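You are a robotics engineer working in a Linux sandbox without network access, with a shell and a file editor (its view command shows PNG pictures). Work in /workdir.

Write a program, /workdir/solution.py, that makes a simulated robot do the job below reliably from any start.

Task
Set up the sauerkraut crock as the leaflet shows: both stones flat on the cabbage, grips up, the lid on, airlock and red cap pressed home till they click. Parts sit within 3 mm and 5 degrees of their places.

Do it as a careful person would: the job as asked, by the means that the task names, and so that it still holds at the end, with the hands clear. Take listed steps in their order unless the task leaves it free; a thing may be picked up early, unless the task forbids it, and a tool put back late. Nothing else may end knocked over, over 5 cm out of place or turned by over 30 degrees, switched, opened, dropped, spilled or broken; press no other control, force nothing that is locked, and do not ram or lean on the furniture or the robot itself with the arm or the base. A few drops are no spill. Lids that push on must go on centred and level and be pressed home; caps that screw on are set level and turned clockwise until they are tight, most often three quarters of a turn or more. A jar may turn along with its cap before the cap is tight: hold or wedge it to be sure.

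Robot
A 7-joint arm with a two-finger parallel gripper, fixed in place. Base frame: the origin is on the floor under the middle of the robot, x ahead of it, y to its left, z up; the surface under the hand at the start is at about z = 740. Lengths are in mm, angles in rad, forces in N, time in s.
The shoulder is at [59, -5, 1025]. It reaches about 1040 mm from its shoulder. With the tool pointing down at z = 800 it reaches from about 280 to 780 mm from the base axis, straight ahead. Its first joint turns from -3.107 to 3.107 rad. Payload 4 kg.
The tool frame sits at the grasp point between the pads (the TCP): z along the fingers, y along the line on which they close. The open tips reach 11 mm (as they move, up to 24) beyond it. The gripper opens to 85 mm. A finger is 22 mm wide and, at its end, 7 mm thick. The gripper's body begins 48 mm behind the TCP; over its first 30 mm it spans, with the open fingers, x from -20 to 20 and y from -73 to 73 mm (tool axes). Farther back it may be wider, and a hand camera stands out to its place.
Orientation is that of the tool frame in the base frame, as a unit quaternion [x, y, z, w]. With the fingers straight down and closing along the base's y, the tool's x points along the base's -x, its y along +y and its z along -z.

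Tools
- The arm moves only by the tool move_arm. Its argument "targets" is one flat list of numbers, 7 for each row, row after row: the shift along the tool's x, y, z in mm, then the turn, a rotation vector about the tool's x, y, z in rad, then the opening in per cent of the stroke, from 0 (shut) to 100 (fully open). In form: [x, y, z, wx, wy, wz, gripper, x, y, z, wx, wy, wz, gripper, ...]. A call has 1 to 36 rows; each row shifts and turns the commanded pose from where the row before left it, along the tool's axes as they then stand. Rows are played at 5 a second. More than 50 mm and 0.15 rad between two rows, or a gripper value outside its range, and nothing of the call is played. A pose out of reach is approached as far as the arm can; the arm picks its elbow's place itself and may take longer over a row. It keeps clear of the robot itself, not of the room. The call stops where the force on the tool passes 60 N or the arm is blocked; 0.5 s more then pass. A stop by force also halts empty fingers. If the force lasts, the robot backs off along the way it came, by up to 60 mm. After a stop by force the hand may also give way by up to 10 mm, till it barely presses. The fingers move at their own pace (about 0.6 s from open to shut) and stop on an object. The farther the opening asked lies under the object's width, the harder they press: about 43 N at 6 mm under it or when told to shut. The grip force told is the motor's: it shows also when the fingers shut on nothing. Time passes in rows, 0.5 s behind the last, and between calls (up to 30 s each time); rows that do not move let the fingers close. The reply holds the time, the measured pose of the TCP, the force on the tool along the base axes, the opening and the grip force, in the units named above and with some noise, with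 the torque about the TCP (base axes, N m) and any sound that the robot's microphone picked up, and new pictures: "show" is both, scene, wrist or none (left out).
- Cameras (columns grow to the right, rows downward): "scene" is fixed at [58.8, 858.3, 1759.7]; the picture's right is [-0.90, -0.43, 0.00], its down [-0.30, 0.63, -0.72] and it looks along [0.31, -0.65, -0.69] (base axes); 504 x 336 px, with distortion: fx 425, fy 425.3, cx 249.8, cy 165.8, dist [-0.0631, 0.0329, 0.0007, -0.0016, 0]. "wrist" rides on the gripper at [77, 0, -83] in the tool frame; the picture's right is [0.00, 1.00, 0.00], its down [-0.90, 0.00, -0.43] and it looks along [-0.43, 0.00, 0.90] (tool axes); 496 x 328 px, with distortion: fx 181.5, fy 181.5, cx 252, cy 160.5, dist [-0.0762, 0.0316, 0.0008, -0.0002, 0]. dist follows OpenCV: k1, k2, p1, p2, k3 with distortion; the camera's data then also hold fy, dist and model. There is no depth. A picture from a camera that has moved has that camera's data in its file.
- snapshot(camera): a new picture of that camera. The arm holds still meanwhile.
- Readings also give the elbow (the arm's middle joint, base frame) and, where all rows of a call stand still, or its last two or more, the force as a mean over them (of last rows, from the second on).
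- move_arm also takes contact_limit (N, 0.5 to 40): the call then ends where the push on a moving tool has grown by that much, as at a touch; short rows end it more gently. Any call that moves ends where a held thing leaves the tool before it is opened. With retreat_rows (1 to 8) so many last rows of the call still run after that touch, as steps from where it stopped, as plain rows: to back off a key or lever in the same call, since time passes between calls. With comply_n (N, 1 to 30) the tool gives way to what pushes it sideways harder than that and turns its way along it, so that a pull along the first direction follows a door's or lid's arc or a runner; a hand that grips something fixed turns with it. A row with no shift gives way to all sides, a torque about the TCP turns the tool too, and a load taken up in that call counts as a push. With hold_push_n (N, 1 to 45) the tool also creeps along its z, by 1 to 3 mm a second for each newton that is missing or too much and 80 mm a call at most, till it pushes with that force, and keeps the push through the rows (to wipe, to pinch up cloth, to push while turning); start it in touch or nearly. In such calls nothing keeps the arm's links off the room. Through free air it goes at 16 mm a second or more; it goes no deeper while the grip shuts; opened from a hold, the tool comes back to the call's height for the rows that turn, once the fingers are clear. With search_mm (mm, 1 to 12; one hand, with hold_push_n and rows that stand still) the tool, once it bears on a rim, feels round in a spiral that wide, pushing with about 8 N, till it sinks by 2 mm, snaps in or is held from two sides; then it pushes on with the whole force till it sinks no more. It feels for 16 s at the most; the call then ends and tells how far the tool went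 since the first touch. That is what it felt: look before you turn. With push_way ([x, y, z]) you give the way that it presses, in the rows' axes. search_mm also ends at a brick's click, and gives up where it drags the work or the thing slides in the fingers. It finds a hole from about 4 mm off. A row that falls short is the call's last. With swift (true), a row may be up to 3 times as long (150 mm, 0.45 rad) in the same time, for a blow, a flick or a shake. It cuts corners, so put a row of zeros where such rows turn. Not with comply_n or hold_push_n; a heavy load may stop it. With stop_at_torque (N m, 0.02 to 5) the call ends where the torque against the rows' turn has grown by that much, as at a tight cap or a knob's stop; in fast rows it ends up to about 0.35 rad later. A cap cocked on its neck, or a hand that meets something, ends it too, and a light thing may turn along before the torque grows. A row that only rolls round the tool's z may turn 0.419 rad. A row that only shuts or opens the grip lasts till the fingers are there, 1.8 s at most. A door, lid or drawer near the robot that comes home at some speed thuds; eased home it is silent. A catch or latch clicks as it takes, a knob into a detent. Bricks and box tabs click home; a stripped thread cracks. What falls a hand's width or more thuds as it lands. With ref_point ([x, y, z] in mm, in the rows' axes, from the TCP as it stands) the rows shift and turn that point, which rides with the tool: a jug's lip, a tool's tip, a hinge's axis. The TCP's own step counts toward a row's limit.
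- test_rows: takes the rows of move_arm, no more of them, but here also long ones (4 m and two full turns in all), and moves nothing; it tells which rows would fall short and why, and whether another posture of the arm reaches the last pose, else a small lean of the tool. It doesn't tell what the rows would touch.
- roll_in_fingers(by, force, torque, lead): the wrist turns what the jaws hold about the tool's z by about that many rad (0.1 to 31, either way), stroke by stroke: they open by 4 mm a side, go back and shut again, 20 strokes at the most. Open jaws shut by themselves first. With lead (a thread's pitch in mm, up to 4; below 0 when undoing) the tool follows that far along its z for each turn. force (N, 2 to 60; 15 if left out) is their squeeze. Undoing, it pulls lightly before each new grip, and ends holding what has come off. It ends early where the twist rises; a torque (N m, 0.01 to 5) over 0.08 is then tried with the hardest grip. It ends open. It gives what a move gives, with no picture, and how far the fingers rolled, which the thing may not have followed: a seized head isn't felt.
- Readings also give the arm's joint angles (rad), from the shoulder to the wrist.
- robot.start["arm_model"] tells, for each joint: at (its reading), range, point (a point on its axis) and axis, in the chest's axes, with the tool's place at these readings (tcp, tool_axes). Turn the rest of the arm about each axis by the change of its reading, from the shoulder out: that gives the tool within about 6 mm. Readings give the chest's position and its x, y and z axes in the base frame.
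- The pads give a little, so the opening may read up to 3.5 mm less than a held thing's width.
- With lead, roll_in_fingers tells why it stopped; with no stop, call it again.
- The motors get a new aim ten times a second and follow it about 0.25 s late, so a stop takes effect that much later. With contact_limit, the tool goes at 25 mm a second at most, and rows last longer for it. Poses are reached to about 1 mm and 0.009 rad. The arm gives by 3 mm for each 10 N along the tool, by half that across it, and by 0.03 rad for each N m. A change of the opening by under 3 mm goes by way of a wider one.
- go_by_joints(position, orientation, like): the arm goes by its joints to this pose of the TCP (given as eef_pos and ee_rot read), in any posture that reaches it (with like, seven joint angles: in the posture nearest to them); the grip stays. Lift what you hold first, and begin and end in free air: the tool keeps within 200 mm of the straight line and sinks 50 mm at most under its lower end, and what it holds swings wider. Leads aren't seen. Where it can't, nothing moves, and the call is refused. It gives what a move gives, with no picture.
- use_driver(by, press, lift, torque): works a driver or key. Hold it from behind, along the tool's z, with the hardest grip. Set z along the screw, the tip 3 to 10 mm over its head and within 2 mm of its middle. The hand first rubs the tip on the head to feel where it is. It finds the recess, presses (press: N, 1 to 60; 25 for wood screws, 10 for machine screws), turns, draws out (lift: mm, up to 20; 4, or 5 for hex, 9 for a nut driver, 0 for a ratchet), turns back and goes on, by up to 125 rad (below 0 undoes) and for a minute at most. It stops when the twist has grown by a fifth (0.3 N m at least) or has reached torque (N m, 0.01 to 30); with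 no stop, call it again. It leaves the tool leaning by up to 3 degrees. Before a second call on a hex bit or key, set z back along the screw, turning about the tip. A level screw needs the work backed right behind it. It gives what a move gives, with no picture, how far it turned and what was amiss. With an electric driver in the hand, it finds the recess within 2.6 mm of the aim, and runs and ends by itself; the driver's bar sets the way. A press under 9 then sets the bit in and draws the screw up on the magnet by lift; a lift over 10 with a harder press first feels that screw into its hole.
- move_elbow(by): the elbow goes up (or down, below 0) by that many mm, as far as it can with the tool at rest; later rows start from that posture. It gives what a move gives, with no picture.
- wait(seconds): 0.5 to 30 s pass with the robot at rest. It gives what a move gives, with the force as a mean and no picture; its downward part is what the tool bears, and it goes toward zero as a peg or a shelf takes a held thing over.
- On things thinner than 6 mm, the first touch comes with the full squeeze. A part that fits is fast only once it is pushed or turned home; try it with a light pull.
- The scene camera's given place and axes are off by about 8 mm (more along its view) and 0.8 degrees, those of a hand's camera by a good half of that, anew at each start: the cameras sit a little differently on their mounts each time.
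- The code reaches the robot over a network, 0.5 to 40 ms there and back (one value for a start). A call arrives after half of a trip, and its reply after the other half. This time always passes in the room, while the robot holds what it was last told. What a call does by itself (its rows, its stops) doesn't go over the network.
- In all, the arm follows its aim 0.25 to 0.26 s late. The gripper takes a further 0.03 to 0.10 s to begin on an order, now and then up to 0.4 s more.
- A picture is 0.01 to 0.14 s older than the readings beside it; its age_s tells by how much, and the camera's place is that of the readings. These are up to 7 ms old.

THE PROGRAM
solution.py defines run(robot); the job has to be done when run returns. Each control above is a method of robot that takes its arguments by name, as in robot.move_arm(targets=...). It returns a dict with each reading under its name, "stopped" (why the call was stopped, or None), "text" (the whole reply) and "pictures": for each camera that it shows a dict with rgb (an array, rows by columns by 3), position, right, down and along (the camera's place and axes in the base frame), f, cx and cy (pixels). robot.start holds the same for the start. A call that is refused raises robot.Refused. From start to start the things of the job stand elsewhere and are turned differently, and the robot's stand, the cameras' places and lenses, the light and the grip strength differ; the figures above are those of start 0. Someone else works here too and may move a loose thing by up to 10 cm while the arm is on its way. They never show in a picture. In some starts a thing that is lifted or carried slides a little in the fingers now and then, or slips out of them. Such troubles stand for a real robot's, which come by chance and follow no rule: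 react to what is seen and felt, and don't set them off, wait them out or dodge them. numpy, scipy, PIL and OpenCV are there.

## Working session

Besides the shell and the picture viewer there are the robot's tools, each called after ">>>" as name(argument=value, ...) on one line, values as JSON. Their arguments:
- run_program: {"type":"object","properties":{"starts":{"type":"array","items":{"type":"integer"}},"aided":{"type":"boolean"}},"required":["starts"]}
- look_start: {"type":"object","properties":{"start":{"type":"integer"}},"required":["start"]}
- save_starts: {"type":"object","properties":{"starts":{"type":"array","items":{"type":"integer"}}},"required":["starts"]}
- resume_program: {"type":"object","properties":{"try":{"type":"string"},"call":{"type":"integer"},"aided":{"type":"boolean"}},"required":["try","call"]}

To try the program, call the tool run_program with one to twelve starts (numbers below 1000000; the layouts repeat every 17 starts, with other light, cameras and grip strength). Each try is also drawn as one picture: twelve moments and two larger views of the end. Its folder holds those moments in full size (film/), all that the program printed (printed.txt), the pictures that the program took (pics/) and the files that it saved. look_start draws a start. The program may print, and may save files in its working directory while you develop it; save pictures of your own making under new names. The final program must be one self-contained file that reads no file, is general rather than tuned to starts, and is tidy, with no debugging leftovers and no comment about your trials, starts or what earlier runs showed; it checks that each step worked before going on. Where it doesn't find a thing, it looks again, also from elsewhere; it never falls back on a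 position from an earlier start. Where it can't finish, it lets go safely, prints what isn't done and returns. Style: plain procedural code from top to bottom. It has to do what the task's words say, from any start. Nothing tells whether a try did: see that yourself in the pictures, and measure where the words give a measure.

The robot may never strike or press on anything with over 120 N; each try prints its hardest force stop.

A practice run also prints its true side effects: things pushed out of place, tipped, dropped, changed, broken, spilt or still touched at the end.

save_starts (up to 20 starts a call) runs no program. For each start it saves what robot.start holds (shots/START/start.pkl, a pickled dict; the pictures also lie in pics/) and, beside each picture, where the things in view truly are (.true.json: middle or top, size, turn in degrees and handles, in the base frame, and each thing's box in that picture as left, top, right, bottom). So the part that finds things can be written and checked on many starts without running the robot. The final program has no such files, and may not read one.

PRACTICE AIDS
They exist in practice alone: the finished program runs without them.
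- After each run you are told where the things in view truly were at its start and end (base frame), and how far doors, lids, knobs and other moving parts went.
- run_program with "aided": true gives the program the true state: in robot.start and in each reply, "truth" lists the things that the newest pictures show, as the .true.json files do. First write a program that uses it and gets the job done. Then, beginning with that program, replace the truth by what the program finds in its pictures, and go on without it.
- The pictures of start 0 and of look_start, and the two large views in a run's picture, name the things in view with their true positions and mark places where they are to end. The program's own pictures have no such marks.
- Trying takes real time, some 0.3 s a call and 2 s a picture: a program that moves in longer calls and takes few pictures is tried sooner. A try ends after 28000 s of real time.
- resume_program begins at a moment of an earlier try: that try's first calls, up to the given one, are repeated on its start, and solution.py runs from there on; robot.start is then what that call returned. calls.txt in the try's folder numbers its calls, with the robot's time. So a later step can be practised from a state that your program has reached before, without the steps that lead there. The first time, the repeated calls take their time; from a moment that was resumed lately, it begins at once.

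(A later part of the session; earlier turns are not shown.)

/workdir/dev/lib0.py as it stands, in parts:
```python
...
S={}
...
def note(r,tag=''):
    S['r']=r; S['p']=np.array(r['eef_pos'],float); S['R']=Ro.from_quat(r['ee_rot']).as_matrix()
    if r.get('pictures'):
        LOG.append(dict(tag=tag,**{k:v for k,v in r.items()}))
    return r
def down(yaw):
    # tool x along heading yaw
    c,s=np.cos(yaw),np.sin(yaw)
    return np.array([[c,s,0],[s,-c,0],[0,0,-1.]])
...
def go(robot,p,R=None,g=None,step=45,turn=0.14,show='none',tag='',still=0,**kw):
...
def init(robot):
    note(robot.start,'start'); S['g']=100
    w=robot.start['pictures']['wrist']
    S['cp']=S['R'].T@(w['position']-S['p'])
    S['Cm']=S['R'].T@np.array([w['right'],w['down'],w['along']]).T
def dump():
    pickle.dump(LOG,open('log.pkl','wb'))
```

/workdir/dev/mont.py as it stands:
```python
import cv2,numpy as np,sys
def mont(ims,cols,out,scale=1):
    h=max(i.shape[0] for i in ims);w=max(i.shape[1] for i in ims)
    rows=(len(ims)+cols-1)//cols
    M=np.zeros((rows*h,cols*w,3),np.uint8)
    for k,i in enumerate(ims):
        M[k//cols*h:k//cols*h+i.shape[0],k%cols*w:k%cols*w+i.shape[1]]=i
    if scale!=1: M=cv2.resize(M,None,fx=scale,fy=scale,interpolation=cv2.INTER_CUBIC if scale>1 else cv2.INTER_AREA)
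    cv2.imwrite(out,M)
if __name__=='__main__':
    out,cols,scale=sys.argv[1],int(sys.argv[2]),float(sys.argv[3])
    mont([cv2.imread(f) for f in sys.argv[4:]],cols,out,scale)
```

View /workdir/viz/a.png

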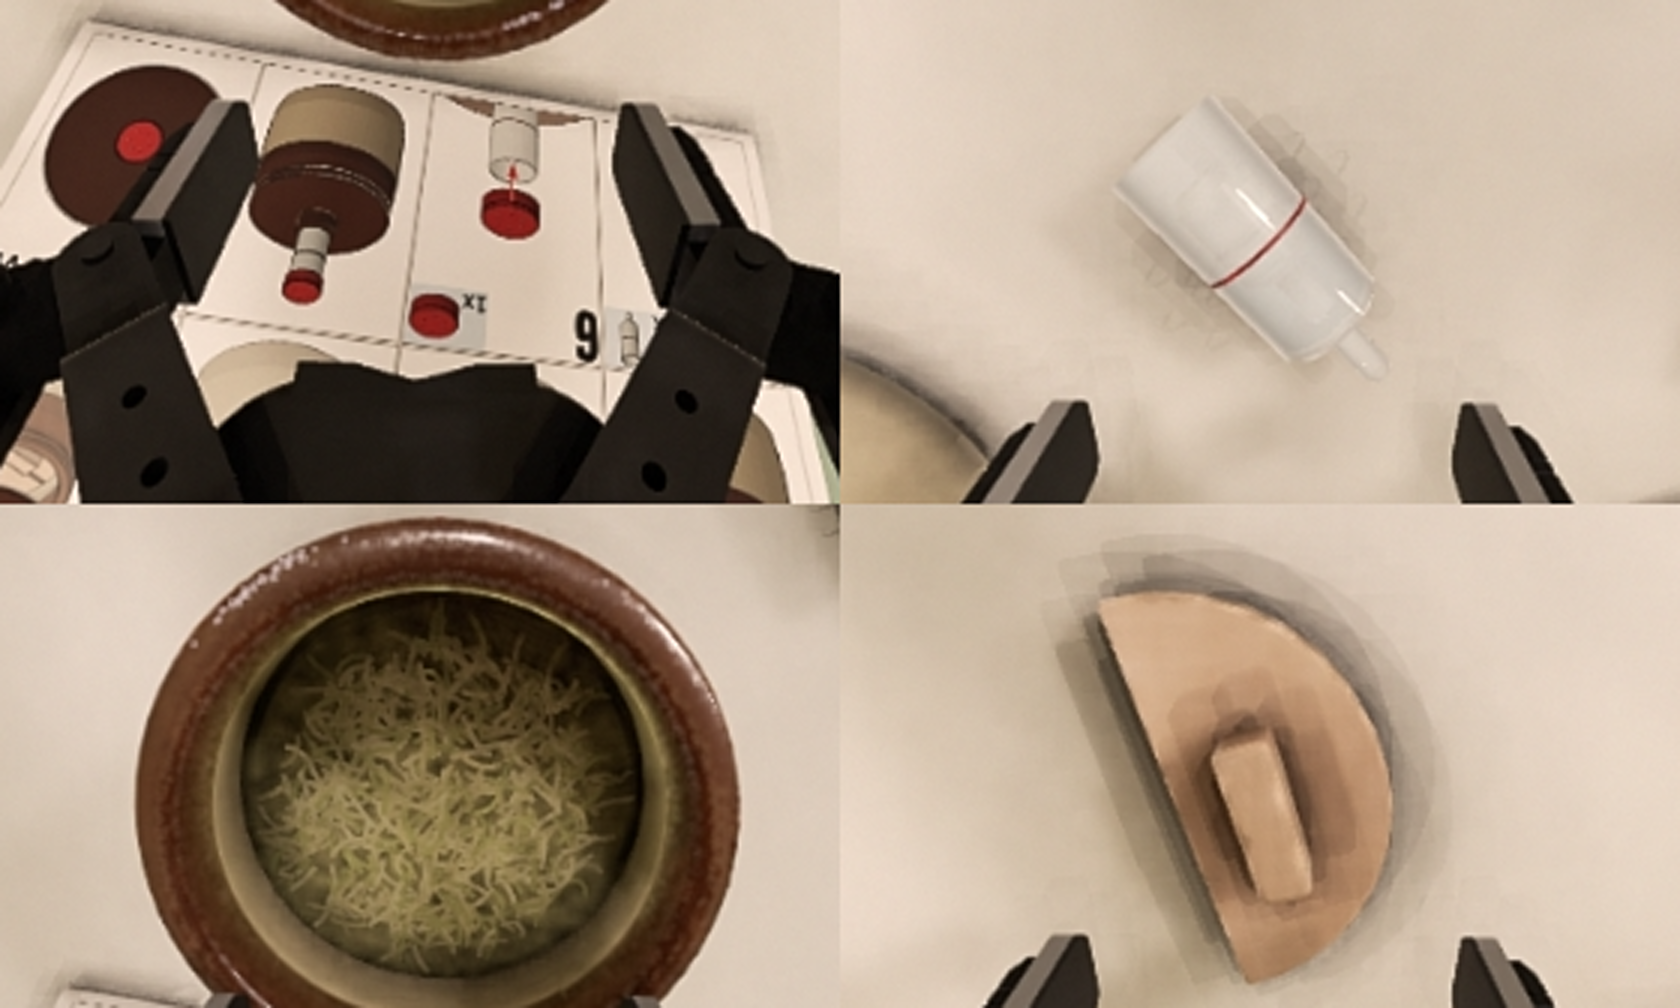

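```bash
cd /workdir; cat >> dev/lib0.py <<'E'
def rz(a): c,s=np.cos(a),np.sin(a); return np.array([[c,-s,0],[s,c,0],[0,0,1.]])
def ry(a): c,s=np.cos(a),np.sin(a); return np.array([[c,0,s],[0,1.,0],[-s,0,c]])
def wrap(a): return (a+np.pi)%(2*np.pi)-np.pi
SH=np.array([60,0,1025.]);L1,L2,L3,SIDE=420.8,314.3,309.5,24.6
LO=np.array([-3.05,-2.2,-3.05,0.035,-3.05,-2.04,-3.05]);HI=np.array([3.05,2.2,3.05,2.53,3.05,2.04,3.05])
def fk(q):
    A=rz(q[0])@ry(q[1]); B=A@rz(-q[2])@ry(q[3]); C=B@rz(-q[4])@ry(q[5])@rz(np.pi-q[6])
    return SH+A@[0,-11.8,L1]+B@[0,-12.8,L2]+C[:,2]*L3,C
def ik(p,R):
    w=p-R[:,2]*L3-SH
    r=np.sqrt(max(w[0]**2+w[1]**2-SIDE**2,1.)); d=np.hypot(r,w[2])
    c=(d*d-L1*L1-L2*L2)/(2*L1*L2)
    if abs(c)>1: return []
    q4=np.arccos(c); q1=np.arctan2(w[1],w[0])+np.arctan2(SIDE,r)
    q2=np.arctan2(r,w[2])-np.arctan2(L2*np.sin(q4),L1+L2*c)
    M=(rz(q1)@ry(q2+q4)).T@R
    out=[]
    for s in (1,-1):
        q=np.array([q1,q2,0,q4,-np.arctan2(s*M[1,2],s*M[0,2]),s*np.arccos(np.clip(M[2,2],-1,1)),wrap(np.pi-np.arctan2(s*M[2,1],-s*M[2,0]))])
        if np.all(q>LO+0.15) and np.all(q<HI-0.1): out.append(q)
    return sorted(out,key=lambda q:abs(q[4]))
def jump(robot,p,R,tag='',show=None):
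    qs=ik(np.array(p,float),R)
    if not qs: print('no ik',tag,p); return None
    t0=S['r']['time_s']
    try: r=note(robot.go_by_joints(position=[float(x) for x in p],orientation=[float(x) for x in Ro.from_matrix(R).as_quat()],like=[float(x) for x in qs[0]]),tag)
    except robot.Refused as e: print('refused',tag,e); return None
    print('jump',tag,'dt %.1f'%(r['time_s']-t0),'err',S['p']-p,np.degrees(Ro.from_matrix(S['R']@R.T).as_rotvec()),np.array(r['joint angles'])-qs[0],r['stopped'])
    if show: snap(robot,tag)
    return r
def snap(robot,tag,cam='wrist'):
    r=robot.snapshot(camera=cam)
    if 'eef_pos' not in r: r={**S['r'],**r}
    return note(r,tag)
def cam_pose(target,dist,az,el,roll=0):
    d=np.array([np.cos(az)*np.cos(el),np.sin(az)*np.cos(el),np.sin(el)])
    al=-d; dn=-np.array([-np.cos(az)*np.sin(el),-np.sin(az)*np.sin(el),np.cos(el)]); rt=np.cross(dn,al)
    R=np.array([rt,dn,al]).T@rz(roll)@S['Cm'].T
    return np.array(target)+d*dist-R@S['cp'],R
E
python3 - <<'E'
import sys; sys.path.insert(0,'/workdir/dev')
from lib0 import *
for s in range(0,17,3):
    d=pickle.load(open(f'/workdir/shots/{s}/start.pkl','rb'))
    p,R=fk(d['joint angles']); print(p-d['eef_pos'],np.degrees(Ro.from_matrix(R@Ro.from_quat(d['ee_rot']).as_matrix().T).as_rotvec()))
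p=np.array([500,100,800.]);R=down(0.4)@ry(0.3)
for q in ik(p,R): print(q,fk(q)[0],np.abs(fk(q)[1]-R).max())
E
cat > dev/ex2.py <<'E'
def run(robot):
    init(robot)
    T={}
    for t in robot.start['truth']: T.setdefault(t['name'],t)
    try:
        jump(robot,[450,0,1050],down(0)@ry(0.44),'over',True)
        print(S['r'].keys()); print(S['r']['text'])
        for name,z,dist in (('red airlock cap',753,140),('weighting stone',760,150),('crock lid',765,150),('airlock',756,140),('stoneware crock',868,150)):
            c=np.array(T[name]['centre']); c[2]=z
            b=np.arctan2(c[1],c[0]-60)
            for az,el,roll in ((0,88,0),(90,65,0),(-90,65,0),(0,65,0),(180,60,np.pi),(150,35,np.pi)):
                p,R=cam_pose(c,dist,b+np.radians(az),np.radians(el),roll)
                hov=p.copy(); hov[2]=980
                if not ik(p,R) or not ik(hov,R): print('skip',name,az,el); continue
                if jump(robot,hov,R,name) is None: continue
                go(robot,p,R,show='wrist',tag=name,still=1)
                go(robot,hov,R)
    finally: dump()
E
cat dev/lib0.py dev/ex2.py > solution.py
```

```text
[-17.89 -17.75   6.46] [-0.02  0.01 -0.02]
[ 10.43 -21.96  -8.59] [ 0.05 -0.02  0.02]
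[ 17.92 -19.57  -0.45] [ 0.06 -0.03 -0.17]
[ 13.07 -14.57 -16.97] [-0.04  0.02  0.04]
[ 21.02 -15.51   0.36] [ 0.02 -0.03 -0.  ]
[ -7.28 -25.47   2.12] [-0.04 -0.06 -0.02]
[ 0.25  0.57  0.    2.13 -0.3   0.15  0.44] [500. 100. 800.] 5.551115123125783e-16
[ 0.25  0.57  0.    2.13  2.84 -0.15 -2.7 ] [500. 100. 800.] 5.551115123125783e-16
```

```bash
cd /workdir; python3 - <<'E'
import sys; sys.path.insert(0,'/workdir/dev')
from lib0 import *
from scipy.optimize import least_squares
D=[pickle.load(open(f'/workdir/shots/{s}/start.pkl','rb')) for s in range(17)]+pickle.load(open('runs/003_start4/log.pkl','rb'))
def f(x):
    o=[]
    for d in D:
        q=d['joint angles'];A=rz(q[0])@ry(q[1]); B=A@rz(-q[2])@ry(q[3]); C=B@rz(-q[4])@ry(q[5])@rz(np.pi-q[6])
        o+=list(SH+A@[0,x[0],x[2]]+B@[0,x[1],x[3]]+C[:,2]*x[4]-d['eef_pos'])
    return o
r=least_squares(f,[0,0,L1,L2,L3]);print(r.x,np.abs(r.fun).max())
E
```

```text
[-11.72  12.88 420.91 314.29 309.81] 0.9701225946823842
```

```bash
cd /workdir; sed -i 's/B@\[0,-12.8,L2\]/B@[0,12.8,L2]/; s/309.5,24.6/309.7,-1.0/' dev/lib0.py; cat dev/lib0.py dev/ex2.py > solution.py
```

```text
(no output)
```

>>> run_program(starts=[1], aided=true)

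```text
start 1: the program ran to its end; ended at 167 s after 38 calls; force stops 0; side effects: none; picture: runs/004_start1/film.png
truly, at the start (base frame, mm): stoneware crock middle [626.0, -247.0, 804.0], turned -70.0 degrees; weighting stone middle [740.0, 200.0, 758.0], turned -76.0 degrees; weighting stone middle [624.0, -418.0, 758.0], turned -37.0 degrees; crock lid middle [602.0, -2.0, 758.0], turned -135.0 degrees; airlock middle [434.0, 17.0, 756.0], turned 124.0 degrees; red airlock cap middle [402.0, -220.0, 746.0], turned -87.0 degrees
truly, at the end (base frame, mm): stoneware crock middle [626.0, -248.0, 804.0], turned -70.0 degrees; weighting stone middle [740.0, 200.0, 758.0], turned -76.0 degrees; weighting stone middle [624.0, -418.0, 758.0], turned -37.0 degrees; crock lid middle [602.0, -2.0, 758.0], turned -135.0 degrees; airlock middle [434.0, 17.0, 756.0], turned 124.0 degrees; red airlock cap middle [402.0, -220.0, 746.0], turned -87.0 degrees; leaflet middle [857.0, -248.0, 873.0], turned -85.0 degrees
 0.33] [ 0.02 -0.    0.04  0.01 -0.02 -0.02  0.01] None
crock lid t 68.5 err [ 0.96 -0.59 -0.1 ] [-0.18  0.01 -0.4 ] F [-0.5, 0.5, 0.0] op 85.0 None
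 t 70.1 err [-0.54 -2.19 -2.6 ] [ 0.26  0.08 -0.07] F [0.9, -0.8, 0.5] op 85.0 None
jump crock lid dt 14.0 err [-0.16 -0.21 -0.1 ] [-0.    0.25 -0.18] [ 0.    0.    0.01  0.   -0.    0.   -0.  ] None
crock lid t 85.9 err [4.84 4.49 4.7 ] [-3.64 -1.05  0.1 ] F [-1.0, 5.0, 14.2] op 85.0 None
 t 87.4 err [  0.44 -17.61  -4.6 ] [ 3.26  1.11 -0.13] F [-0.7, 0.7, -0.5] op 85.0 None
skip crock lid 0 65
skip crock lid 180 60
jump crock lid dt 4.6 err [-0.3 -0.2  0.5] [-0.15 -0.04  0.13] [-0.02  0.   -0.02 -0.    0.02  0.01 -0.01] None
crock lid t 93.6 err [ 1.8   1.4  -0.76] [ 0.15 -0.   -0.03] F [-0.5, 0.9, 0.0] op 85.0 None
 t 94.9 err [-3.   1.1 -0.6] [ 0.23 -0.14  0.  ] F [-0.3, -0.9, -1.1] op 85.0 None
skip airlock 0 88
jump airlock dt 13.7 err [-0.13 -0.29  0.3 ] [ 0.08 -0.09 -0.2 ] [ 0.01 -0.    0.02  0.   -0.01 -0.01  0.  ] None
airlock t 110.3 err [ 2.17  1.71 -0.33] [-0.17  0.    0.2 ] F [0.6, 0.6, 0.1] op 85.0 None
 t 112.0 err [-2.63 -3.49  1.3 ] [-0.03  0.01  0.2 ] F [0.6, 0.1, 0.4] op 85.0 None
jump airlock dt 15.0 err [ 0.23 -0.31  0.  ] [-0.15 -0.12  0.06] [ 0.   -0.    0.    0.    0.   -0.    0.01] None
airlock t 128.8 err [-0.07  0.89  0.07] [ 0.1  -0.01  0.02] F [-0.6, 0.7, 0.3] op 85.0 None
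 t 130.5 err [0.33 1.49 3.5 ] [-0.08 -0.05  0.09] F [0.8, 0.5, 0.0] op 85.0 None
skip airlock 0 65
skip airlock 180 60
skip airlock 150 35
skip stoneware crock 0 88
jump stoneware crock dt 13.5 err [0.43 0.42 0.2 ] [-0.03  0.16  0.34] [ 0.   -0.    0.02  0.   -0.01 -0.01  0.01] None
stoneware crock t 145.2 err [ 1.43 -2.88 -3.6 ] [-0.17 -0.16 -0.41] F [0.7, 0.8, 0.1] op 85.0 None
 t 146.3 err [0.13 2.02 1.5 ] [ 0.25 -0.07 -0.04] F [1.0, -0.9, -0.3] op 85.0 None
jump stoneware crock dt 12.1 err [0.07 0.18 0.  ] [-0.04 -0.15  0.15] [-0.02  0.   -0.07 -0.    0.06 -0.01 -0.01] None
stoneware crock t 159.6 err [-1.43 -1.02  2.  ] [ 0.24  0.15 -0.23] F [-0.9, 0.4, -0.6] op 85.0 None
 t 160.5 err [ 0.67 -3.22 -0.9 ] [-0.17 -0.05  0.21] F [0.3, 0.4, -0.5] op 85.0 None
skip stoneware crock 0 65
skip stoneware crock 180 60
jump stoneware crock dt 4.4 err [ 0.03 -0.26  0.2 ] [-0.05 -0.02 -0.12] [-0.01  0.   -0.01 -0.    0.01  0.01 -0.01] None
stoneware crock t 166.1 err [-0.17 -1.46  2.64] [-0.05 -0.02 -0.12] F [-0.6, 0.7, -0.3] op 85.0 None
 t 167.0 err [ 0.33  0.14 -0.7 ] [0.28 0.16 0.48] F [-0.2, 0.9, 0.3] op 85.0 None
```

```bash
cd /workdir; cut -c1-170 runs/004_start1/printed.txt | head -48; python3 dev/mont.py viz/a.png 4 0.9 $(ls runs/004_start1/pics/*wrist.png | tail -n +2)
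```

```text
jump over dt 7.2 err [ 0.3 -0.1 -0.1] [ 0.14 -0.08 -0.09] [-0.04  0.   -0.03 -0.   -0.01 -0.    0.01] None
dict_keys(['stopped', 'text', 'time_s', 'eef_pos', 'ee_rot', 'wrist_force', 'moment', 'opening', 'grip_force', 'joint angles', 'elbow', 'chest position', 'chest axes', 't
taken
skip red airlock cap 0 88
jump red airlock cap dt 7.9 err [-0.43  0.53 -0.4 ] [0.07 0.05 0.14] [-0.01 -0.   -0.01  0.    0.    0.   -0.  ] None
red airlock cap t 16.8 err [ 0.87 -4.17 -0.73] [-0.13 -0.11 -0.14] F [-0.7, 0.0, -0.1] op 85.0 None
 t 18.5 err [ 1.17 -0.67  3.2 ] [ 0.01 -0.27  0.  ] F [0.4, -0.7, 0.3] op 85.0 None
jump red airlock cap dt 14.7 err [ 0.23 -0.33  0.2 ] [-0.19  0.06 -0.02] [-0.02 -0.   -0.04 -0.    0.01 -0.01 -0.01] None
red airlock cap t 34.9 err [-0.87  2.37 -1.93] [ 0.02 -0.12  0.03] F [0.4, -0.4, -0.8] op 85.0 None
 t 36.6 err [-0.97 -2.03 -0.4 ] [ 0.08  0.09 -0.04] F [0.0, 0.1, -1.0] op 85.0 None
skip red airlock cap 0 65
skip red airlock cap 180 60
jump red airlock cap dt 4.6 err [-0.39  0.38  0.3 ] [-0.06 -0.1   0.11] [-0.09 -0.   -0.1  -0.    0.01  0.01 -0.01] None
red airlock cap t 43.6 err [ 1.01 -1.72  0.28] [ 0.12  0.3  -0.17] F [0.2, 0.3, -0.1] op 85.0 None
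 t 45.9 err [-2.69  2.28  0.6 ] [-0.1  -0.21  0.03] F [-0.7, 0.3, 0.8] op 85.0 None
skip weighting stone 0 88
skip weighting stone 90 65
skip weighting stone -90 65
skip weighting stone 0 65
skip weighting stone 180 60
jump weighting stone dt 3.4 err [ 0.03  0.81 -0.4 ] [-0.08  0.17 -0.03] [-0.    0.01 -0.01 -0.01  0.01  0.01 -0.  ] None
weighting stone t 51.0 err [ 0.13 -0.29  1.94] [ 0.23 -0.23 -0.06] F [-0.5, 0.6, 0.6] op 85.0 None
 t 53.1 err [ 0.73  2.81 -1.9 ] [-0.08 -0.08 -0.15] F [0.2, 0.4, -0.2] op 85.0 None
skip crock lid 0 88
jump crock lid dt 13.5 err [-0.04  0.41 -0.5 ] [ 0.19 -0.01  0.33] [ 0.02 -0.    0.04  0.01 -0.02 -0.02  0.01] None
crock lid t 68.5 err [ 0.96 -0.59 -0.1 ] [-0.18  0.01 -0.4 ] F [-0.5, 0.5, 0.0] op 85.0 None
 t 70.1 err [-0.54 -2.19 -2.6 ] [ 0.26  0.08 -0.07] F [0.9, -0.8, 0.5] op 85.0 None
jump crock lid dt 14.0 err [-0.16 -0.21 -0.1 ] [-0.    0.25 -0.18] [ 0.    0.    0.01  0.   -0.    0.   -0.  ] None
crock lid t 85.9 err [4.84 4.49 4.7 ] [-3.64 -1.05  0.1 ] F [-1.0, 5.0, 14.2] op 85.0 None
 t 87.4 err [  0.44 -17.61  -4.6 ] [ 3.26  1.11 -0.13] F [-0.7, 0.7, -0.5] op 85.0 None
skip crock lid 0 65
skip crock lid 180 60
jump crock lid dt 4.6 err [-0.3 -0.2  0.5] [-0.15 -0.04  0.13] [-0.02  0.   -0.02 -0.    0.02  0.01 -0.01] None
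crock lid t 93.6 err [ 1.8   1.4  -0.76] [ 0.15 -0.   -0.03] F [-0.5, 0.9, 0.0] op 85.0 None
 t 94.9 err [-3.   1.1 -0.6] [ 0.23 -0.14  0.  ] F [-0.3, -0.9, -1.1] op 85.0 None
skip airlock 0 88
jump airlock dt 13.7 err [-0.13 -0.29  0.3 ] [ 0.08 -0.09 -0.2 ] [ 0.01 -0.    0.02  0.   -0.01 -0.01  0.  ] None
airlock t 110.3 err [ 2.17  1.71 -0.33] [-0.17  0.    0.2 ] F [0.6, 0.6, 0.1] op 85.0 None
 t 112.0 err [-2.63 -3.49  1.3 ] [-0.03  0.01  0.2 ] F [0.6, 0.1, 0.4] op 85.0 None
jump airlock dt 15.0 err [ 0.23 -0.31  0.  ] [-0.15 -0.12  0.06] [ 0.   -0.    0.    0.    0.   -0.    0.01] None
airlock t 128.8 err [-0.07  0.89  0.07] [ 0.1  -0.01  0.02] F [-0.6, 0.7, 0.3] op 85.0 None
 t 130.5 err [0.33 1.49 3.5 ] [-0.08 -0.05  0.09] F [0.8, 0.5, 0.0] op 85.0 None
skip airlock 0 65
skip airlock 180 60
skip airlock 150 35
skip stoneware crock 0 88
jump stoneware crock dt 13.5 err [0.43 0.42 0.2 ] [-0.03  0.16  0.34] [ 0.   -0.    0.02  0.   -0.01 -0.01  0.01] None
stoneware crock t 145.2 err [ 1.43 -2.88 -3.6 ] [-0.17 -0.16 -0.41] F [0.7, 0.8, 0.1] op 85.0 None
```

View /workdir/viz/a.png

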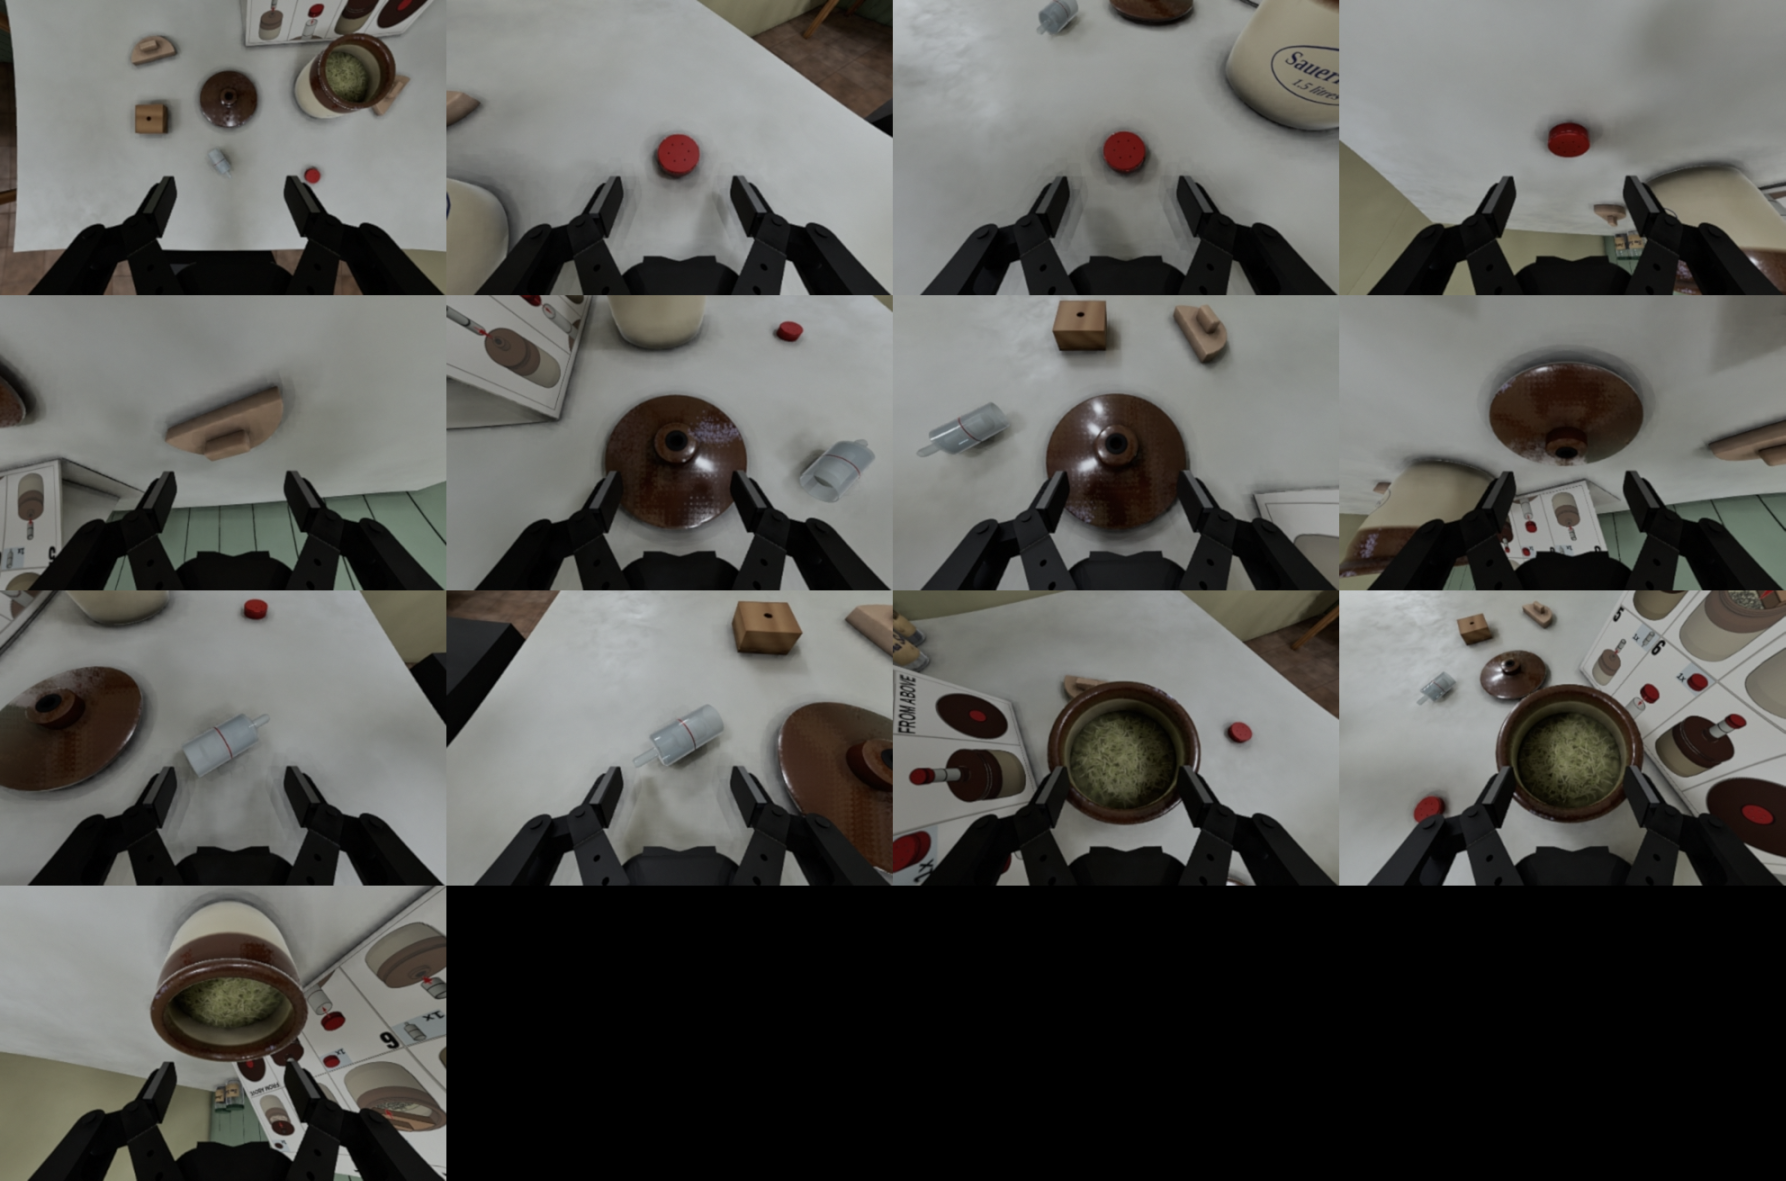

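```bash
cd /workdir; cat > dev/vis0.py <<'E'
import numpy as np, cv2, pickle
from scipy.spatial.transform import Rotation as Ro
from scipy.ndimage import map_coordinates
np.set_printoptions(precision=2,suppress=True,linewidth=200)
def rot(v): return cv2.Rodrigues(np.asarray(v,float))[0]
def mkview(pic):
    rgb=pic['rgb'].astype(np.float32)
    lum=rgb.mean(2); sel=rgb[lum>np.percentile(lum,55)]
    white=np.median(sel,0); w=rgb/white
    R=np.array([pic['right'],pic['down'],pic['along']],float).T
    u,_,vt=np.linalg.svd(R)
    return dict(rgb=pic['rgb'],w=w,red=w[...,0]-w[...,1],dark=1-w.mean(2),R=u@vt,p=np.array(pic['position'],float),f=np.array([pic['f'],pic.get('fy',pic['f'])]),c=np.array([pic['cx'],pic['cy']]),k=np.array(pic['dist'],float))
def campose(v,m): return v['p']+v['R']@m[:3], v['R']@rot(m[3:]/100)
def project(v,P,m):
    p,R=campose(v,m); Q=(P-p)@R; z=np.maximum(Q[:,2],1); x,y=Q[:,0]/z,Q[:,1]/z
    k=v['k']; r2=np.minimum(x*x+y*y,4); g=1+k[0]*r2+k[1]*r2*r2
    return np.stack([x*g+2*k[2]*x*y+k[3]*(r2+2*x*x),y*g+k[2]*(r2+2*y*y)+2*k[3]*x*y],1)*v['f']+v['c']
def rays(v,uv,m):
    K=np.array([[v['f'][0],0,v['c'][0]],[0,v['f'][1],v['c'][1]],[0,0,1]])
    n=cv2.undistortPointsIter(np.array(uv,float).reshape(-1,1,2),K,v['k'],None,None,(3,30,1e-6))[:,0]
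    p,R=campose(v,m); return p,np.c_[n,np.ones(len(n))]@R.T
def onplane(v,uv,z,m):
    p,d=rays(v,uv,m); return p+d*((z-p[2])/d[:,2])[:,None]
def ring(r,z,n=72,a0=0,a1=2*np.pi):
    a=np.linspace(a0,a1,n); return np.c_[r*np.cos(a),r*np.sin(a),np.full(n,z)]
def outline(v,P,m,n=90):
    p,R=campose(v,m); Q=(P-p)@R; uv=Q[:,:2]/Q[:,2:]
    h=cv2.convexHull((uv*1000).astype(np.float32),returnPoints=False)[:,0]; h=np.r_[h,h[0]]
    s=np.r_[0,np.cumsum(np.linalg.norm(np.diff(uv[h],axis=0),axis=1))]
    t=(np.arange(n)+.5)/n*s[-1]; i=np.searchsorted(s,t)-1; a=((t-s[i])/(s[i+1]-s[i]))[:,None]
    return h[i],h[i+1],a
def search(v,ch,uv,nr,reach):
    t=np.arange(-reach-1,reach+1.01,.5); pts=uv[:,None]+t[None,:,None]*nr[:,None]
    tg=np.c_[-nr[:,1],nr[:,0]][:,None]
    prof=sum(map_coordinates(v[ch],(pts+o*tg).transpose(2,0,1)[::-1],order=1,mode='nearest') for o in (-1,0,1))/3
    g=prof[:,:-4]+prof[:,1:-3]-prof[:,3:-1]-prof[:,4:]; t=t[2:-2]
    j=np.clip((g*np.exp(-.3*(t/reach)**2)).argmax(1),1,len(t)-2); k=np.arange(len(j))
    a,b,c=g[k,j-1],g[k,j],g[k,j+1]
    off=t[j]+.5*np.clip(.5*(a-c)/np.minimum(a-2*b+c,-1e-6),-1,1)
    H,W=v[ch].shape
    ok=(uv[:,0]>2)&(uv[:,0]<W-3)&(uv[:,1]>2)&(uv[:,1]<H-3)&(b>0.04)
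    if 'hand' in v: ok&=~v['hand'][np.clip(uv[:,1].astype(int),0,H-1),np.clip(uv[:,0].astype(int),0,W-1)]
    return off,ok
def fit(items,x,sig,reaches=(10,6,4,3,2,2,2),verbose=False):
    # items: (view, channel, fn(x)->world cloud); x[:6] is the mount error
    x=np.array(x,float);x0=x.copy();sig=np.array(sig,float);free=np.nonzero(sig)[0]
    for reach in reaches:
        J=[];r=[]
        for v,ch,fn in items:
            P=fn(x); i,j,a=outline(v,P,x[:6])
            f=lambda x: (lambda P:project(v,P[i]*(1-a)+P[j]*a,x[:6]))(fn(x))
            uv=f(x); tg=project(v,P[i]*(.99-a)+P[j]*(a+.01),x[:6])-uv; tg/=np.linalg.norm(tg,axis=1)[:,None]
            nr=np.c_[tg[:,1],-tg[:,0]]
            off,ok=search(v,ch,uv,nr,reach)
            J.append(np.stack([((f(x+np.eye(len(x))[k]*.01)-uv)*nr).sum(1)/.01 for k in free],1)[ok]); r.append(off[ok])
        per=[(len(q),round(float(np.median(np.abs(q))),2)) for q in r if len(q)]
        J=np.concatenate(J);r=np.concatenate(r);d=np.zeros(len(free))
        for it in range(6):
            e=r-J@d; w=1/(1+(e/(.15*reach))**2)/.5**2
            Hh=J.T@(J*w[:,None])+np.diag(1/sig[free]**2)
            d=np.linalg.solve(Hh,J.T@(w*r)+(x0-x)[free]/sig[free]**2)
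        x[free]+=d
    if verbose: print(per,'sd',np.sqrt(np.diag(np.linalg.inv(Hh))))
    return x
def draw(v,clouds,m,centre,half=70,sc=4,pts=False):
    c=project(v,np.array([centre],float),m)[0].astype(int)
    M=np.array([[sc,0,(half-c[0])*sc],[0,sc,(half-c[1])*sc]],float)
    im=cv2.warpAffine(np.clip(v['w']**.8*210,0,255).astype(np.uint8)[...,::-1].copy(),M,(2*half*sc,2*half*sc),flags=cv2.INTER_CUBIC)
    for P in clouds:
        if not pts:
            i,j,a=outline(v,P,m); P=P[i]*(1-a)+P[j]*a
        for u in project(v,P,m)*sc+M[:,2]: cv2.circle(im,(int(u[0]*16),int(u[1]*16)),14,(0,255,0),-1,cv2.LINE_AA,4)
    return im
def load(run):
    L=pickle.load(open(f'/workdir/runs/{run}/log.pkl','rb')); V=[]
    for r in L:
        if 'wrist' in r['pictures']:
            v=mkview(r['pictures']['wrist']); v['tag']=r['tag']; v['r']=r; V.append(v)
    m=np.median([v['w'].max(2) for v in V],0)<0.3
    for v in V: v['hand']=cv2.dilate(m.astype(np.uint8),np.ones((7,7)))>0
    return V
E
cat > dev/m1.py <<'E'
from vis0 import *
from mont import mont
V=load('004_start1')
for i,v in enumerate(V): print(i,v['tag'],v['p'])
cap=lambda x: np.r_[ring(x[9],0),ring(x[9],12.),ring(x[9]-1,13)]+[x[6],x[7],740+x[8]]
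its=[(V[i],'red',cap) for i in (1,2,3,4,6,9,11)]
x=fit(its,[0]*6+[402,-220,0,19],[5]*3+[1]*3+[5,5,3,1],reaches=(12,10,6,4,3,2,2,2),verbose=True);print(x)
mont([draw(v,[cap(x)],x[:6],[402,-220,746],35,5) for v,_,_ in its],4,'../viz/a.png')
E
cd dev; python3 m1.py
```

```text
0 start [ 247.9 -327.  1178. ]
1 over [ 485.6   -1.1 1158.2]
2 red airlock cap [ 434.6 -175.4  880.3]
3 red airlock cap [ 370.9 -267.4  878.9]
4 red airlock cap [ 352.1 -119.7  833.4]
5 weighting stone [621.6 228.7 847. ]
6 crock lid [604.1  59.2 901.6]
7 crock lid [606.3 -52.7 907. ]
8 crock lid [498.5  61.1 849.8]
9 airlock [434.   76.3 883.2]
10 airlock [438.3 -40.8 883.6]
11 stoneware crock [ 652.4 -193.4 1001.1]
12 stoneware crock [ 600.9 -306.2 1006.8]
13 stoneware crock [ 554.6 -149.5  955.7]
[(84, 0.42), (90, 0.44), (90, 0.68), (90, 0.16), (90, 0.35), (90, 0.19), (90, 0.38)] sd [0.14 0.14 0.27 0.07 0.07 0.05 0.06 0.07 0.08 0.05]
[  -2.38   -1.33   -8.6     0.2    -0.07    0.43  403.31 -220.15    1.62   17.79]
```

View /workdir/viz/a.png

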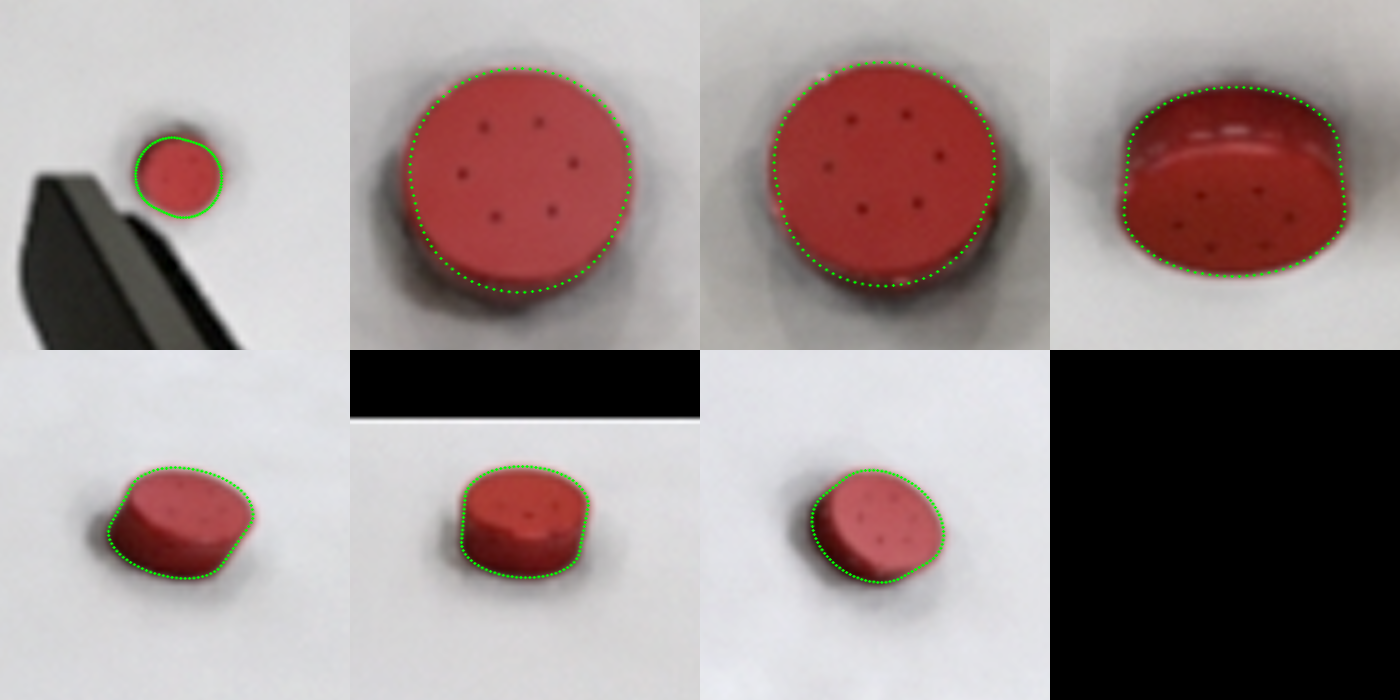

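```bash
cd /workdir; cat >> dev/lib0.py <<'E'
BALLS=np.array([[0,y*48,0,15] for y in (1,-1)]+[[0,y*52,-28,20] for y in (1,-1)]+[[0,y*52,-60,26] for y in (1,-1)]+[[0,0,-85,42],[80,0,-92,34],[55,0,-130,35]]+[[0,0,-z,50] for z in (130,170,210,260,310)],float)
def clearance(p,R,T):
    P=p+BALLS[:,:3]@R.T; best=P[:,2]-740
    for t in T:
        c=np.array(t['centre']); top=t['foot_top_z'][1]
        if t['name']=='leaflet':
            L=(P-c)@rz(np.radians(t['yaw']))
            d=np.maximum(np.maximum(abs(L[:,0])-210,L[:,2]-133),(-(L[:,1]+96)*265+(L[:,2]+133)*193)/328)
        else:
            d=np.hypot(np.maximum(np.hypot(*(P-c)[:,:2].T)-max(t['size'])/2,0),np.maximum(P[:,2]-top,0))
        best=np.minimum(best,d)
    return (best-BALLS[:,3]).min()
E
cat > dev/ex3.py <<'E'
def run(robot):
    init(robot)
    try:
        jump(robot,[450,0,1050],down(0)@ry(0.44),'over',True)
        T=S['r']['truth']; print(T)
        p=np.array([480,0,950.]);R=down(0)
        for k in range(3):
            go(robot,p+[0,60*k,0],R,tag='settle')
            for w in range(2):
                r=note(robot.wait(seconds=0.5)); print('  wait',S['p']-p-[0,60*k,0],r['ee_rot'])
            for w in range(2):
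                r=note(robot.move_arm(targets=[0,0,0,0,0,0,100])); print('  zero',S['p']-p-[0,60*k,0],r['ee_rot'])
            for w in range(2):
                go(robot,p+[0,60*k,0],R,tag='  again')
        seen=set()
        for t in T:
            name=t['name']
            if name in seen or name in('leaflet','airlock holder'): continue
            seen.add(name)
            c=np.array(t['centre']); c[2]=t['foot_top_z'][1]-8
            b=np.arctan2(c[1],c[0]-60); n=0
            for az,el,roll,dist in ((180,88,0,150),(180,88,2,150),(90,60,0,150),(180,50,0,150),(-90,60,0,150),(180,88,-2,150),(-120,20,np.pi,150),(-90,20,np.pi,150),(-150,20,np.pi,150),(90,20,np.pi,150),(130,20,np.pi,150)):
                p,R=cam_pose(c,dist,b+np.radians(az),np.radians(el),roll)
                hov=p.copy(); hov[2]=1000
                if not ik(p,R) or not ik(hov,R) or clearance(p,R,T)<8: print('skip',name,az,el,roll); continue
                if jump(robot,hov,R,name) is None: continue
                go(robot,p,R,tag=name,still=2)
                snap(robot,name)
                go(robot,hov,R)
    finally: dump()
E
cat dev/lib0.py dev/ex3.py > solution.py
```

```text
(no output)
```

>>> run_program(starts=[7], aided=true)

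```text
start 7: the program ran to its end; ended at 277 s after 131 calls; force stops 0; side effects: none; picture: runs/005_start7/film.png
truly, at the start (base frame, mm): stoneware crock middle [708.0, -128.0, 804.0], turned -119.0 degrees; weighting stone middle [458.0, -43.0, 758.0], turned 47.0 degrees; weighting stone middle [524.0, -242.0, 758.0], turned 129.0 degrees; crock lid middle [525.0, 133.0, 758.0], turned -18.0 degrees; airlock middle [797.0, 192.0, 756.0], turned 113.0 degrees; red airlock cap middle [768.0, -323.0, 746.0], turned 55.0 degrees
truly, at the end (base frame, mm): stoneware crock middle [708.0, -128.0, 804.0], turned -119.0 degrees; weighting stone middle [458.0, -43.0, 758.0], turned 47.0 degrees; weighting stone middle [524.0, -242.0, 758.0], turned 129.0 degrees; crock lid middle [525.0, 133.0, 758.0], turned -18.0 degrees; airlock middle [797.0, 192.0, 756.0], turned 113.0 degrees; red airlock cap middle [768.0, -323.0, 746.0], turned 55.0 degrees; leaflet middle [986.0, -42.0, 873.0], turned -94.0 degrees; sea salt jar middle [1033.0, -585.0, 795.0], turned -102.0 degrees
] [ 0.2  -0.03 -0.18] [ 0.    0.    0.01 -0.   -0.01  0.    0.01] None
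airlock t 221.3 err [-0.56 -0.71  0.41] [-0.43  0.09  0.4 ] F [0.9, -0.1, -0.2] op 85.3 None
 t 222.8 err [ 0.44 -0.41 -0.1 ] [ 0.14  0.19 -0.06] F [0.1, 0.4, -0.7] op 85.3 None
skip airlock 180 88 2
skip airlock 90 60 0
skip airlock 180 50 0
skip airlock -90 60 0
skip airlock 180 88 -2
jump airlock dt 5.7 err [-0.09 -0.11  0.3 ] [ 0.08 -0.   -0.12] [-0.01 -0.   -0.02  0.    0.02 -0.01 -0.  ] None
airlock t 230.4 err [ 0.81 -0.51 -1.34] [ 0.04 -0.03 -0.03] F [-0.3, 0.3, 0.6] op 85.3 None
 t 231.9 err [-1.39 -0.31  0.7 ] [-0.44  0.19  0.02] F [-0.5, 0.2, 0.4] op 85.3 None
skip airlock -90 20 3.141592653589793
jump airlock dt 2.7 err [ 0.48 -0.07  0.1 ] [-0.07 -0.11  0.19] [ 0.01  0.    0.01 -0.   -0.01  0.01  0.01] None
airlock t 236.5 err [-1.42  0.53 -0.64] [-0.06 -0.06 -0.19] F [-0.3, 0.6, 0.7] op 85.3 None
 t 238.0 err [ 0.48 -0.97  1.9 ] [-0.18  0.06 -0.35] F [1.3, -0.4, -1.3] op 85.3 None
skip airlock 90 20 3.141592653589793
jump airlock dt 11.1 err [-0.09  0.   -0.6 ] [ 0.12 -0.03 -0.27] [-0.01  0.   -0.03 -0.    0.02  0.01 -0.01] None
airlock t 251.0 err [-0.49 -0.9   0.26] [-0.24 -0.09  0.25] F [0.5, -0.3, 0.0] op 85.3 None
 t 252.6 err [1.21 0.1  1.1 ] [ 0.37  0.21 -0.05] F [0.4, -0.5, -0.3] op 85.3 None
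jump red airlock cap dt 5.5 err [-0.05 -0.13  0.1 ] [-0.15 -0.12  0.08] [ 0.   -0.    0.01  0.   -0.01 -0.    0.01] None
red airlock cap t 260.1 err [-0.25  0.17 -0.49] [0.03 0.19 0.09] F [0.0, -0.2, 0.4] op 85.3 None
 t 261.6 err [-0.85 -0.33  0.7 ] [-0.05  0.2  -0.05] F [0.2, 0.3, -0.8] op 85.3 None
skip red airlock cap 180 88 2
skip red airlock cap 90 60 0
skip red airlock cap 180 50 0
skip red airlock cap -90 60 0
skip red airlock cap 180 88 -2
jump red airlock cap dt 5.7 err [-0.09 -0.88  0.4 ] [0.03 0.12 0.16] [-0.01  0.01 -0.04 -0.02  0.03  0.   -0.01] None
red airlock cap t 269.3 err [-0.19  1.02 -0.44] [ 0.18  0.06 -0.16] F [0.5, 0.9, 0.1] op 85.3 None
 t 270.8 err [-1.09  0.32 -1.  ] [-0.48 -0.04 -0.05] F [0.1, 0.3, -0.7] op 85.3 None
skip red airlock cap -90 20 3.141592653589793
jump red airlock cap dt 2.7 err [ 0.05  0.82 -0.2 ] [0.22 0.09 0.09] [ 0.02  0.    0.04 -0.   -0.04  0.02  0.02] None
red airlock cap t 275.4 err [-1.05 -1.48  0.76] [-0.02 -0.17  0.11] F [0.2, 0.0, -0.3] op 85.3 None
 t 276.9 err [ 1.35  1.02 -0.6 ] [-0.35  0.07 -0.03] F [0.3, -0.3, -2.0] op 85.3 None
skip red airlock cap 90 20 3.141592653589793
skip red airlock cap 130 20 3.141592653589793
```

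>>> run_program(starts=[9], aided=true)

```text
start 9: the program ran to its end; ended at 288 s after 139 calls; force stops 0; side effects: none; picture: runs/006_start9/film.png
truly, at the start (base frame, mm): stoneware crock middle [584.0, -77.0, 804.0], turned 100.0 degrees; weighting stone middle [754.0, 100.0, 758.0], turned -31.0 degrees; weighting stone middle [756.0, -200.0, 758.0], turned 56.0 degrees; crock lid middle [764.0, 322.0, 758.0], turned -22.0 degrees; airlock middle [505.0, 308.0, 756.0], turned -179.0 degrees; red airlock cap middle [586.0, -221.0, 746.0], turned -61.0 degrees
truly, at the end (base frame, mm): stoneware crock middle [584.0, -77.0, 804.0], turned 100.0 degrees; weighting stone middle [754.0, 100.0, 758.0], turned -31.0 degrees; weighting stone middle [756.0, -200.0, 758.0], turned 56.0 degrees; crock lid middle [764.0, 322.0, 758.0], turned -22.0 degrees; airlock middle [505.0, 308.0, 756.0], turned -179.0 degrees; red airlock cap middle [586.0, -221.0, 746.0], turned -61.0 degrees
] None
airlock t 225.8 err [-0.64 -1.06 -0.97] [-0.09  0.32 -0.09] F [0.0, -0.3, 0.0] op 85.3 None
 t 227.6 err [-0.44 -0.46  1.9 ] [-0.05  0.17  0.03] F [-0.7, 0.4, 0.2] op 85.3 None
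jump airlock dt 8.3 err [ 0.36 -0.   -0.3 ] [-0.25  0.02  0.08] [-0.01  0.   -0.01 -0.    0.01  0.01 -0.  ] None
airlock t 237.9 err [-0.04  0.9   0.73] [ 0.16  0.17 -0.09] F [-0.7, 0.3, 0.0] op 85.3 None
 t 239.6 err [-1.14 -1.1   0.3 ] [ 0.21  0.02 -0.03] F [-0.6, 0.3, 1.1] op 85.3 None
jump airlock dt 2.5 err [-0.24 -0.08  0.3 ] [-0.07 -0.25 -0.15] [-0.02  0.   -0.04 -0.    0.02  0.02 -0.01] None
airlock t 244.0 err [-1.04  0.12 -1.27] [0.22 0.18 0.18] F [-0.4, 0.3, -0.1] op 85.3 None
 t 245.5 err [0.26 0.92 0.7 ] [-0.01  0.11  0.1 ] F [0.5, -0.2, 0.5] op 85.3 None
skip red airlock cap 180 88 0
skip red airlock cap 180 88 2
skip red airlock cap 90 60 0
skip red airlock cap 180 50 0
jump red airlock cap dt 6.3 err [-0.43 -0.05  0.6 ] [-0.11  0.05  0.09] [-0.02 -0.   -0.05 -0.    0.03 -0.01 -0.01] None
red airlock cap t 253.9 err [ 0.57 -0.25 -1.07] [ 0.1   0.01 -0.27] F [-0.7, 0.2, -0.4] op 85.3 None
 t 255.8 err [-0.63  1.55  1.1 ] [-0.24 -0.04  0.13] F [-0.9, 0.2, -0.2] op 85.3 None
jump red airlock cap dt 2.0 err [ 0.58 -0.2   0.  ] [-0.09 -0.27  0.03] [-0.   -0.    0.    0.01 -0.   -0.01  0.  ] None
red airlock cap t 259.7 err [-0.02  0.1   0.07] [ 0.16 -0.01  0.01] F [-0.7, -0.7, -0.8] op 85.3 None
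 t 261.3 err [-1.52  1.6  -1.3 ] [-0.02  0.36 -0.16] F [0.2, -0.1, -1.1] op 85.3 None
jump red airlock cap dt 10.5 err [ 0.18 -0.63 -0.6 ] [-0.17 -0.12 -0.08] [ 0.01 -0.    0.02  0.   -0.01  0.    0.01] None
red airlock cap t 273.7 err [-1.42  2.07  1.63] [0.11 0.04 0.09] F [0.8, 0.1, 0.6] op 85.3 None
 t 275.3 err [ 0.88 -1.03 -0.8 ] [ 0.    0.16 -0.07] F [0.7, 0.8, -0.4] op 85.3 None
jump red airlock cap dt 2.1 err [ 0.33  0.35 -0.4 ] [ 0.02 -0.08  0.28] [-0.01  0.   -0.03 -0.    0.02 -0.01 -0.  ] None
red airlock cap t 279.3 err [-0.57 -1.05  0.03] [ 0.12  0.08 -0.19] F [1.0, -0.2, -0.3] op 85.3 None
 t 280.9 err [-0.97  0.85  1.7 ] [-0.42  0.16 -0.11] F [0.8, -0.1, 0.6] op 85.3 None
jump red airlock cap dt 3.6 err [0.2  0.27 0.4 ] [-0.21  0.02  0.21] [ 0.04 -0.    0.06  0.   -0.02  0.02  0.02] None
red airlock cap t 286.6 err [-1.2  -1.03  0.43] [ 0.15 -0.21 -0.02] F [-0.5, -0.9, 0.8] op 85.3 None
 t 288.5 err [ 1.4   0.97 -0.5 ] [-0.19  0.17 -0.16] F [0.6, 0.2, -0.2] op 85.3 None
skip red airlock cap 90 20 3.141592653589793
skip red airlock cap 130 20 3.141592653589793
```

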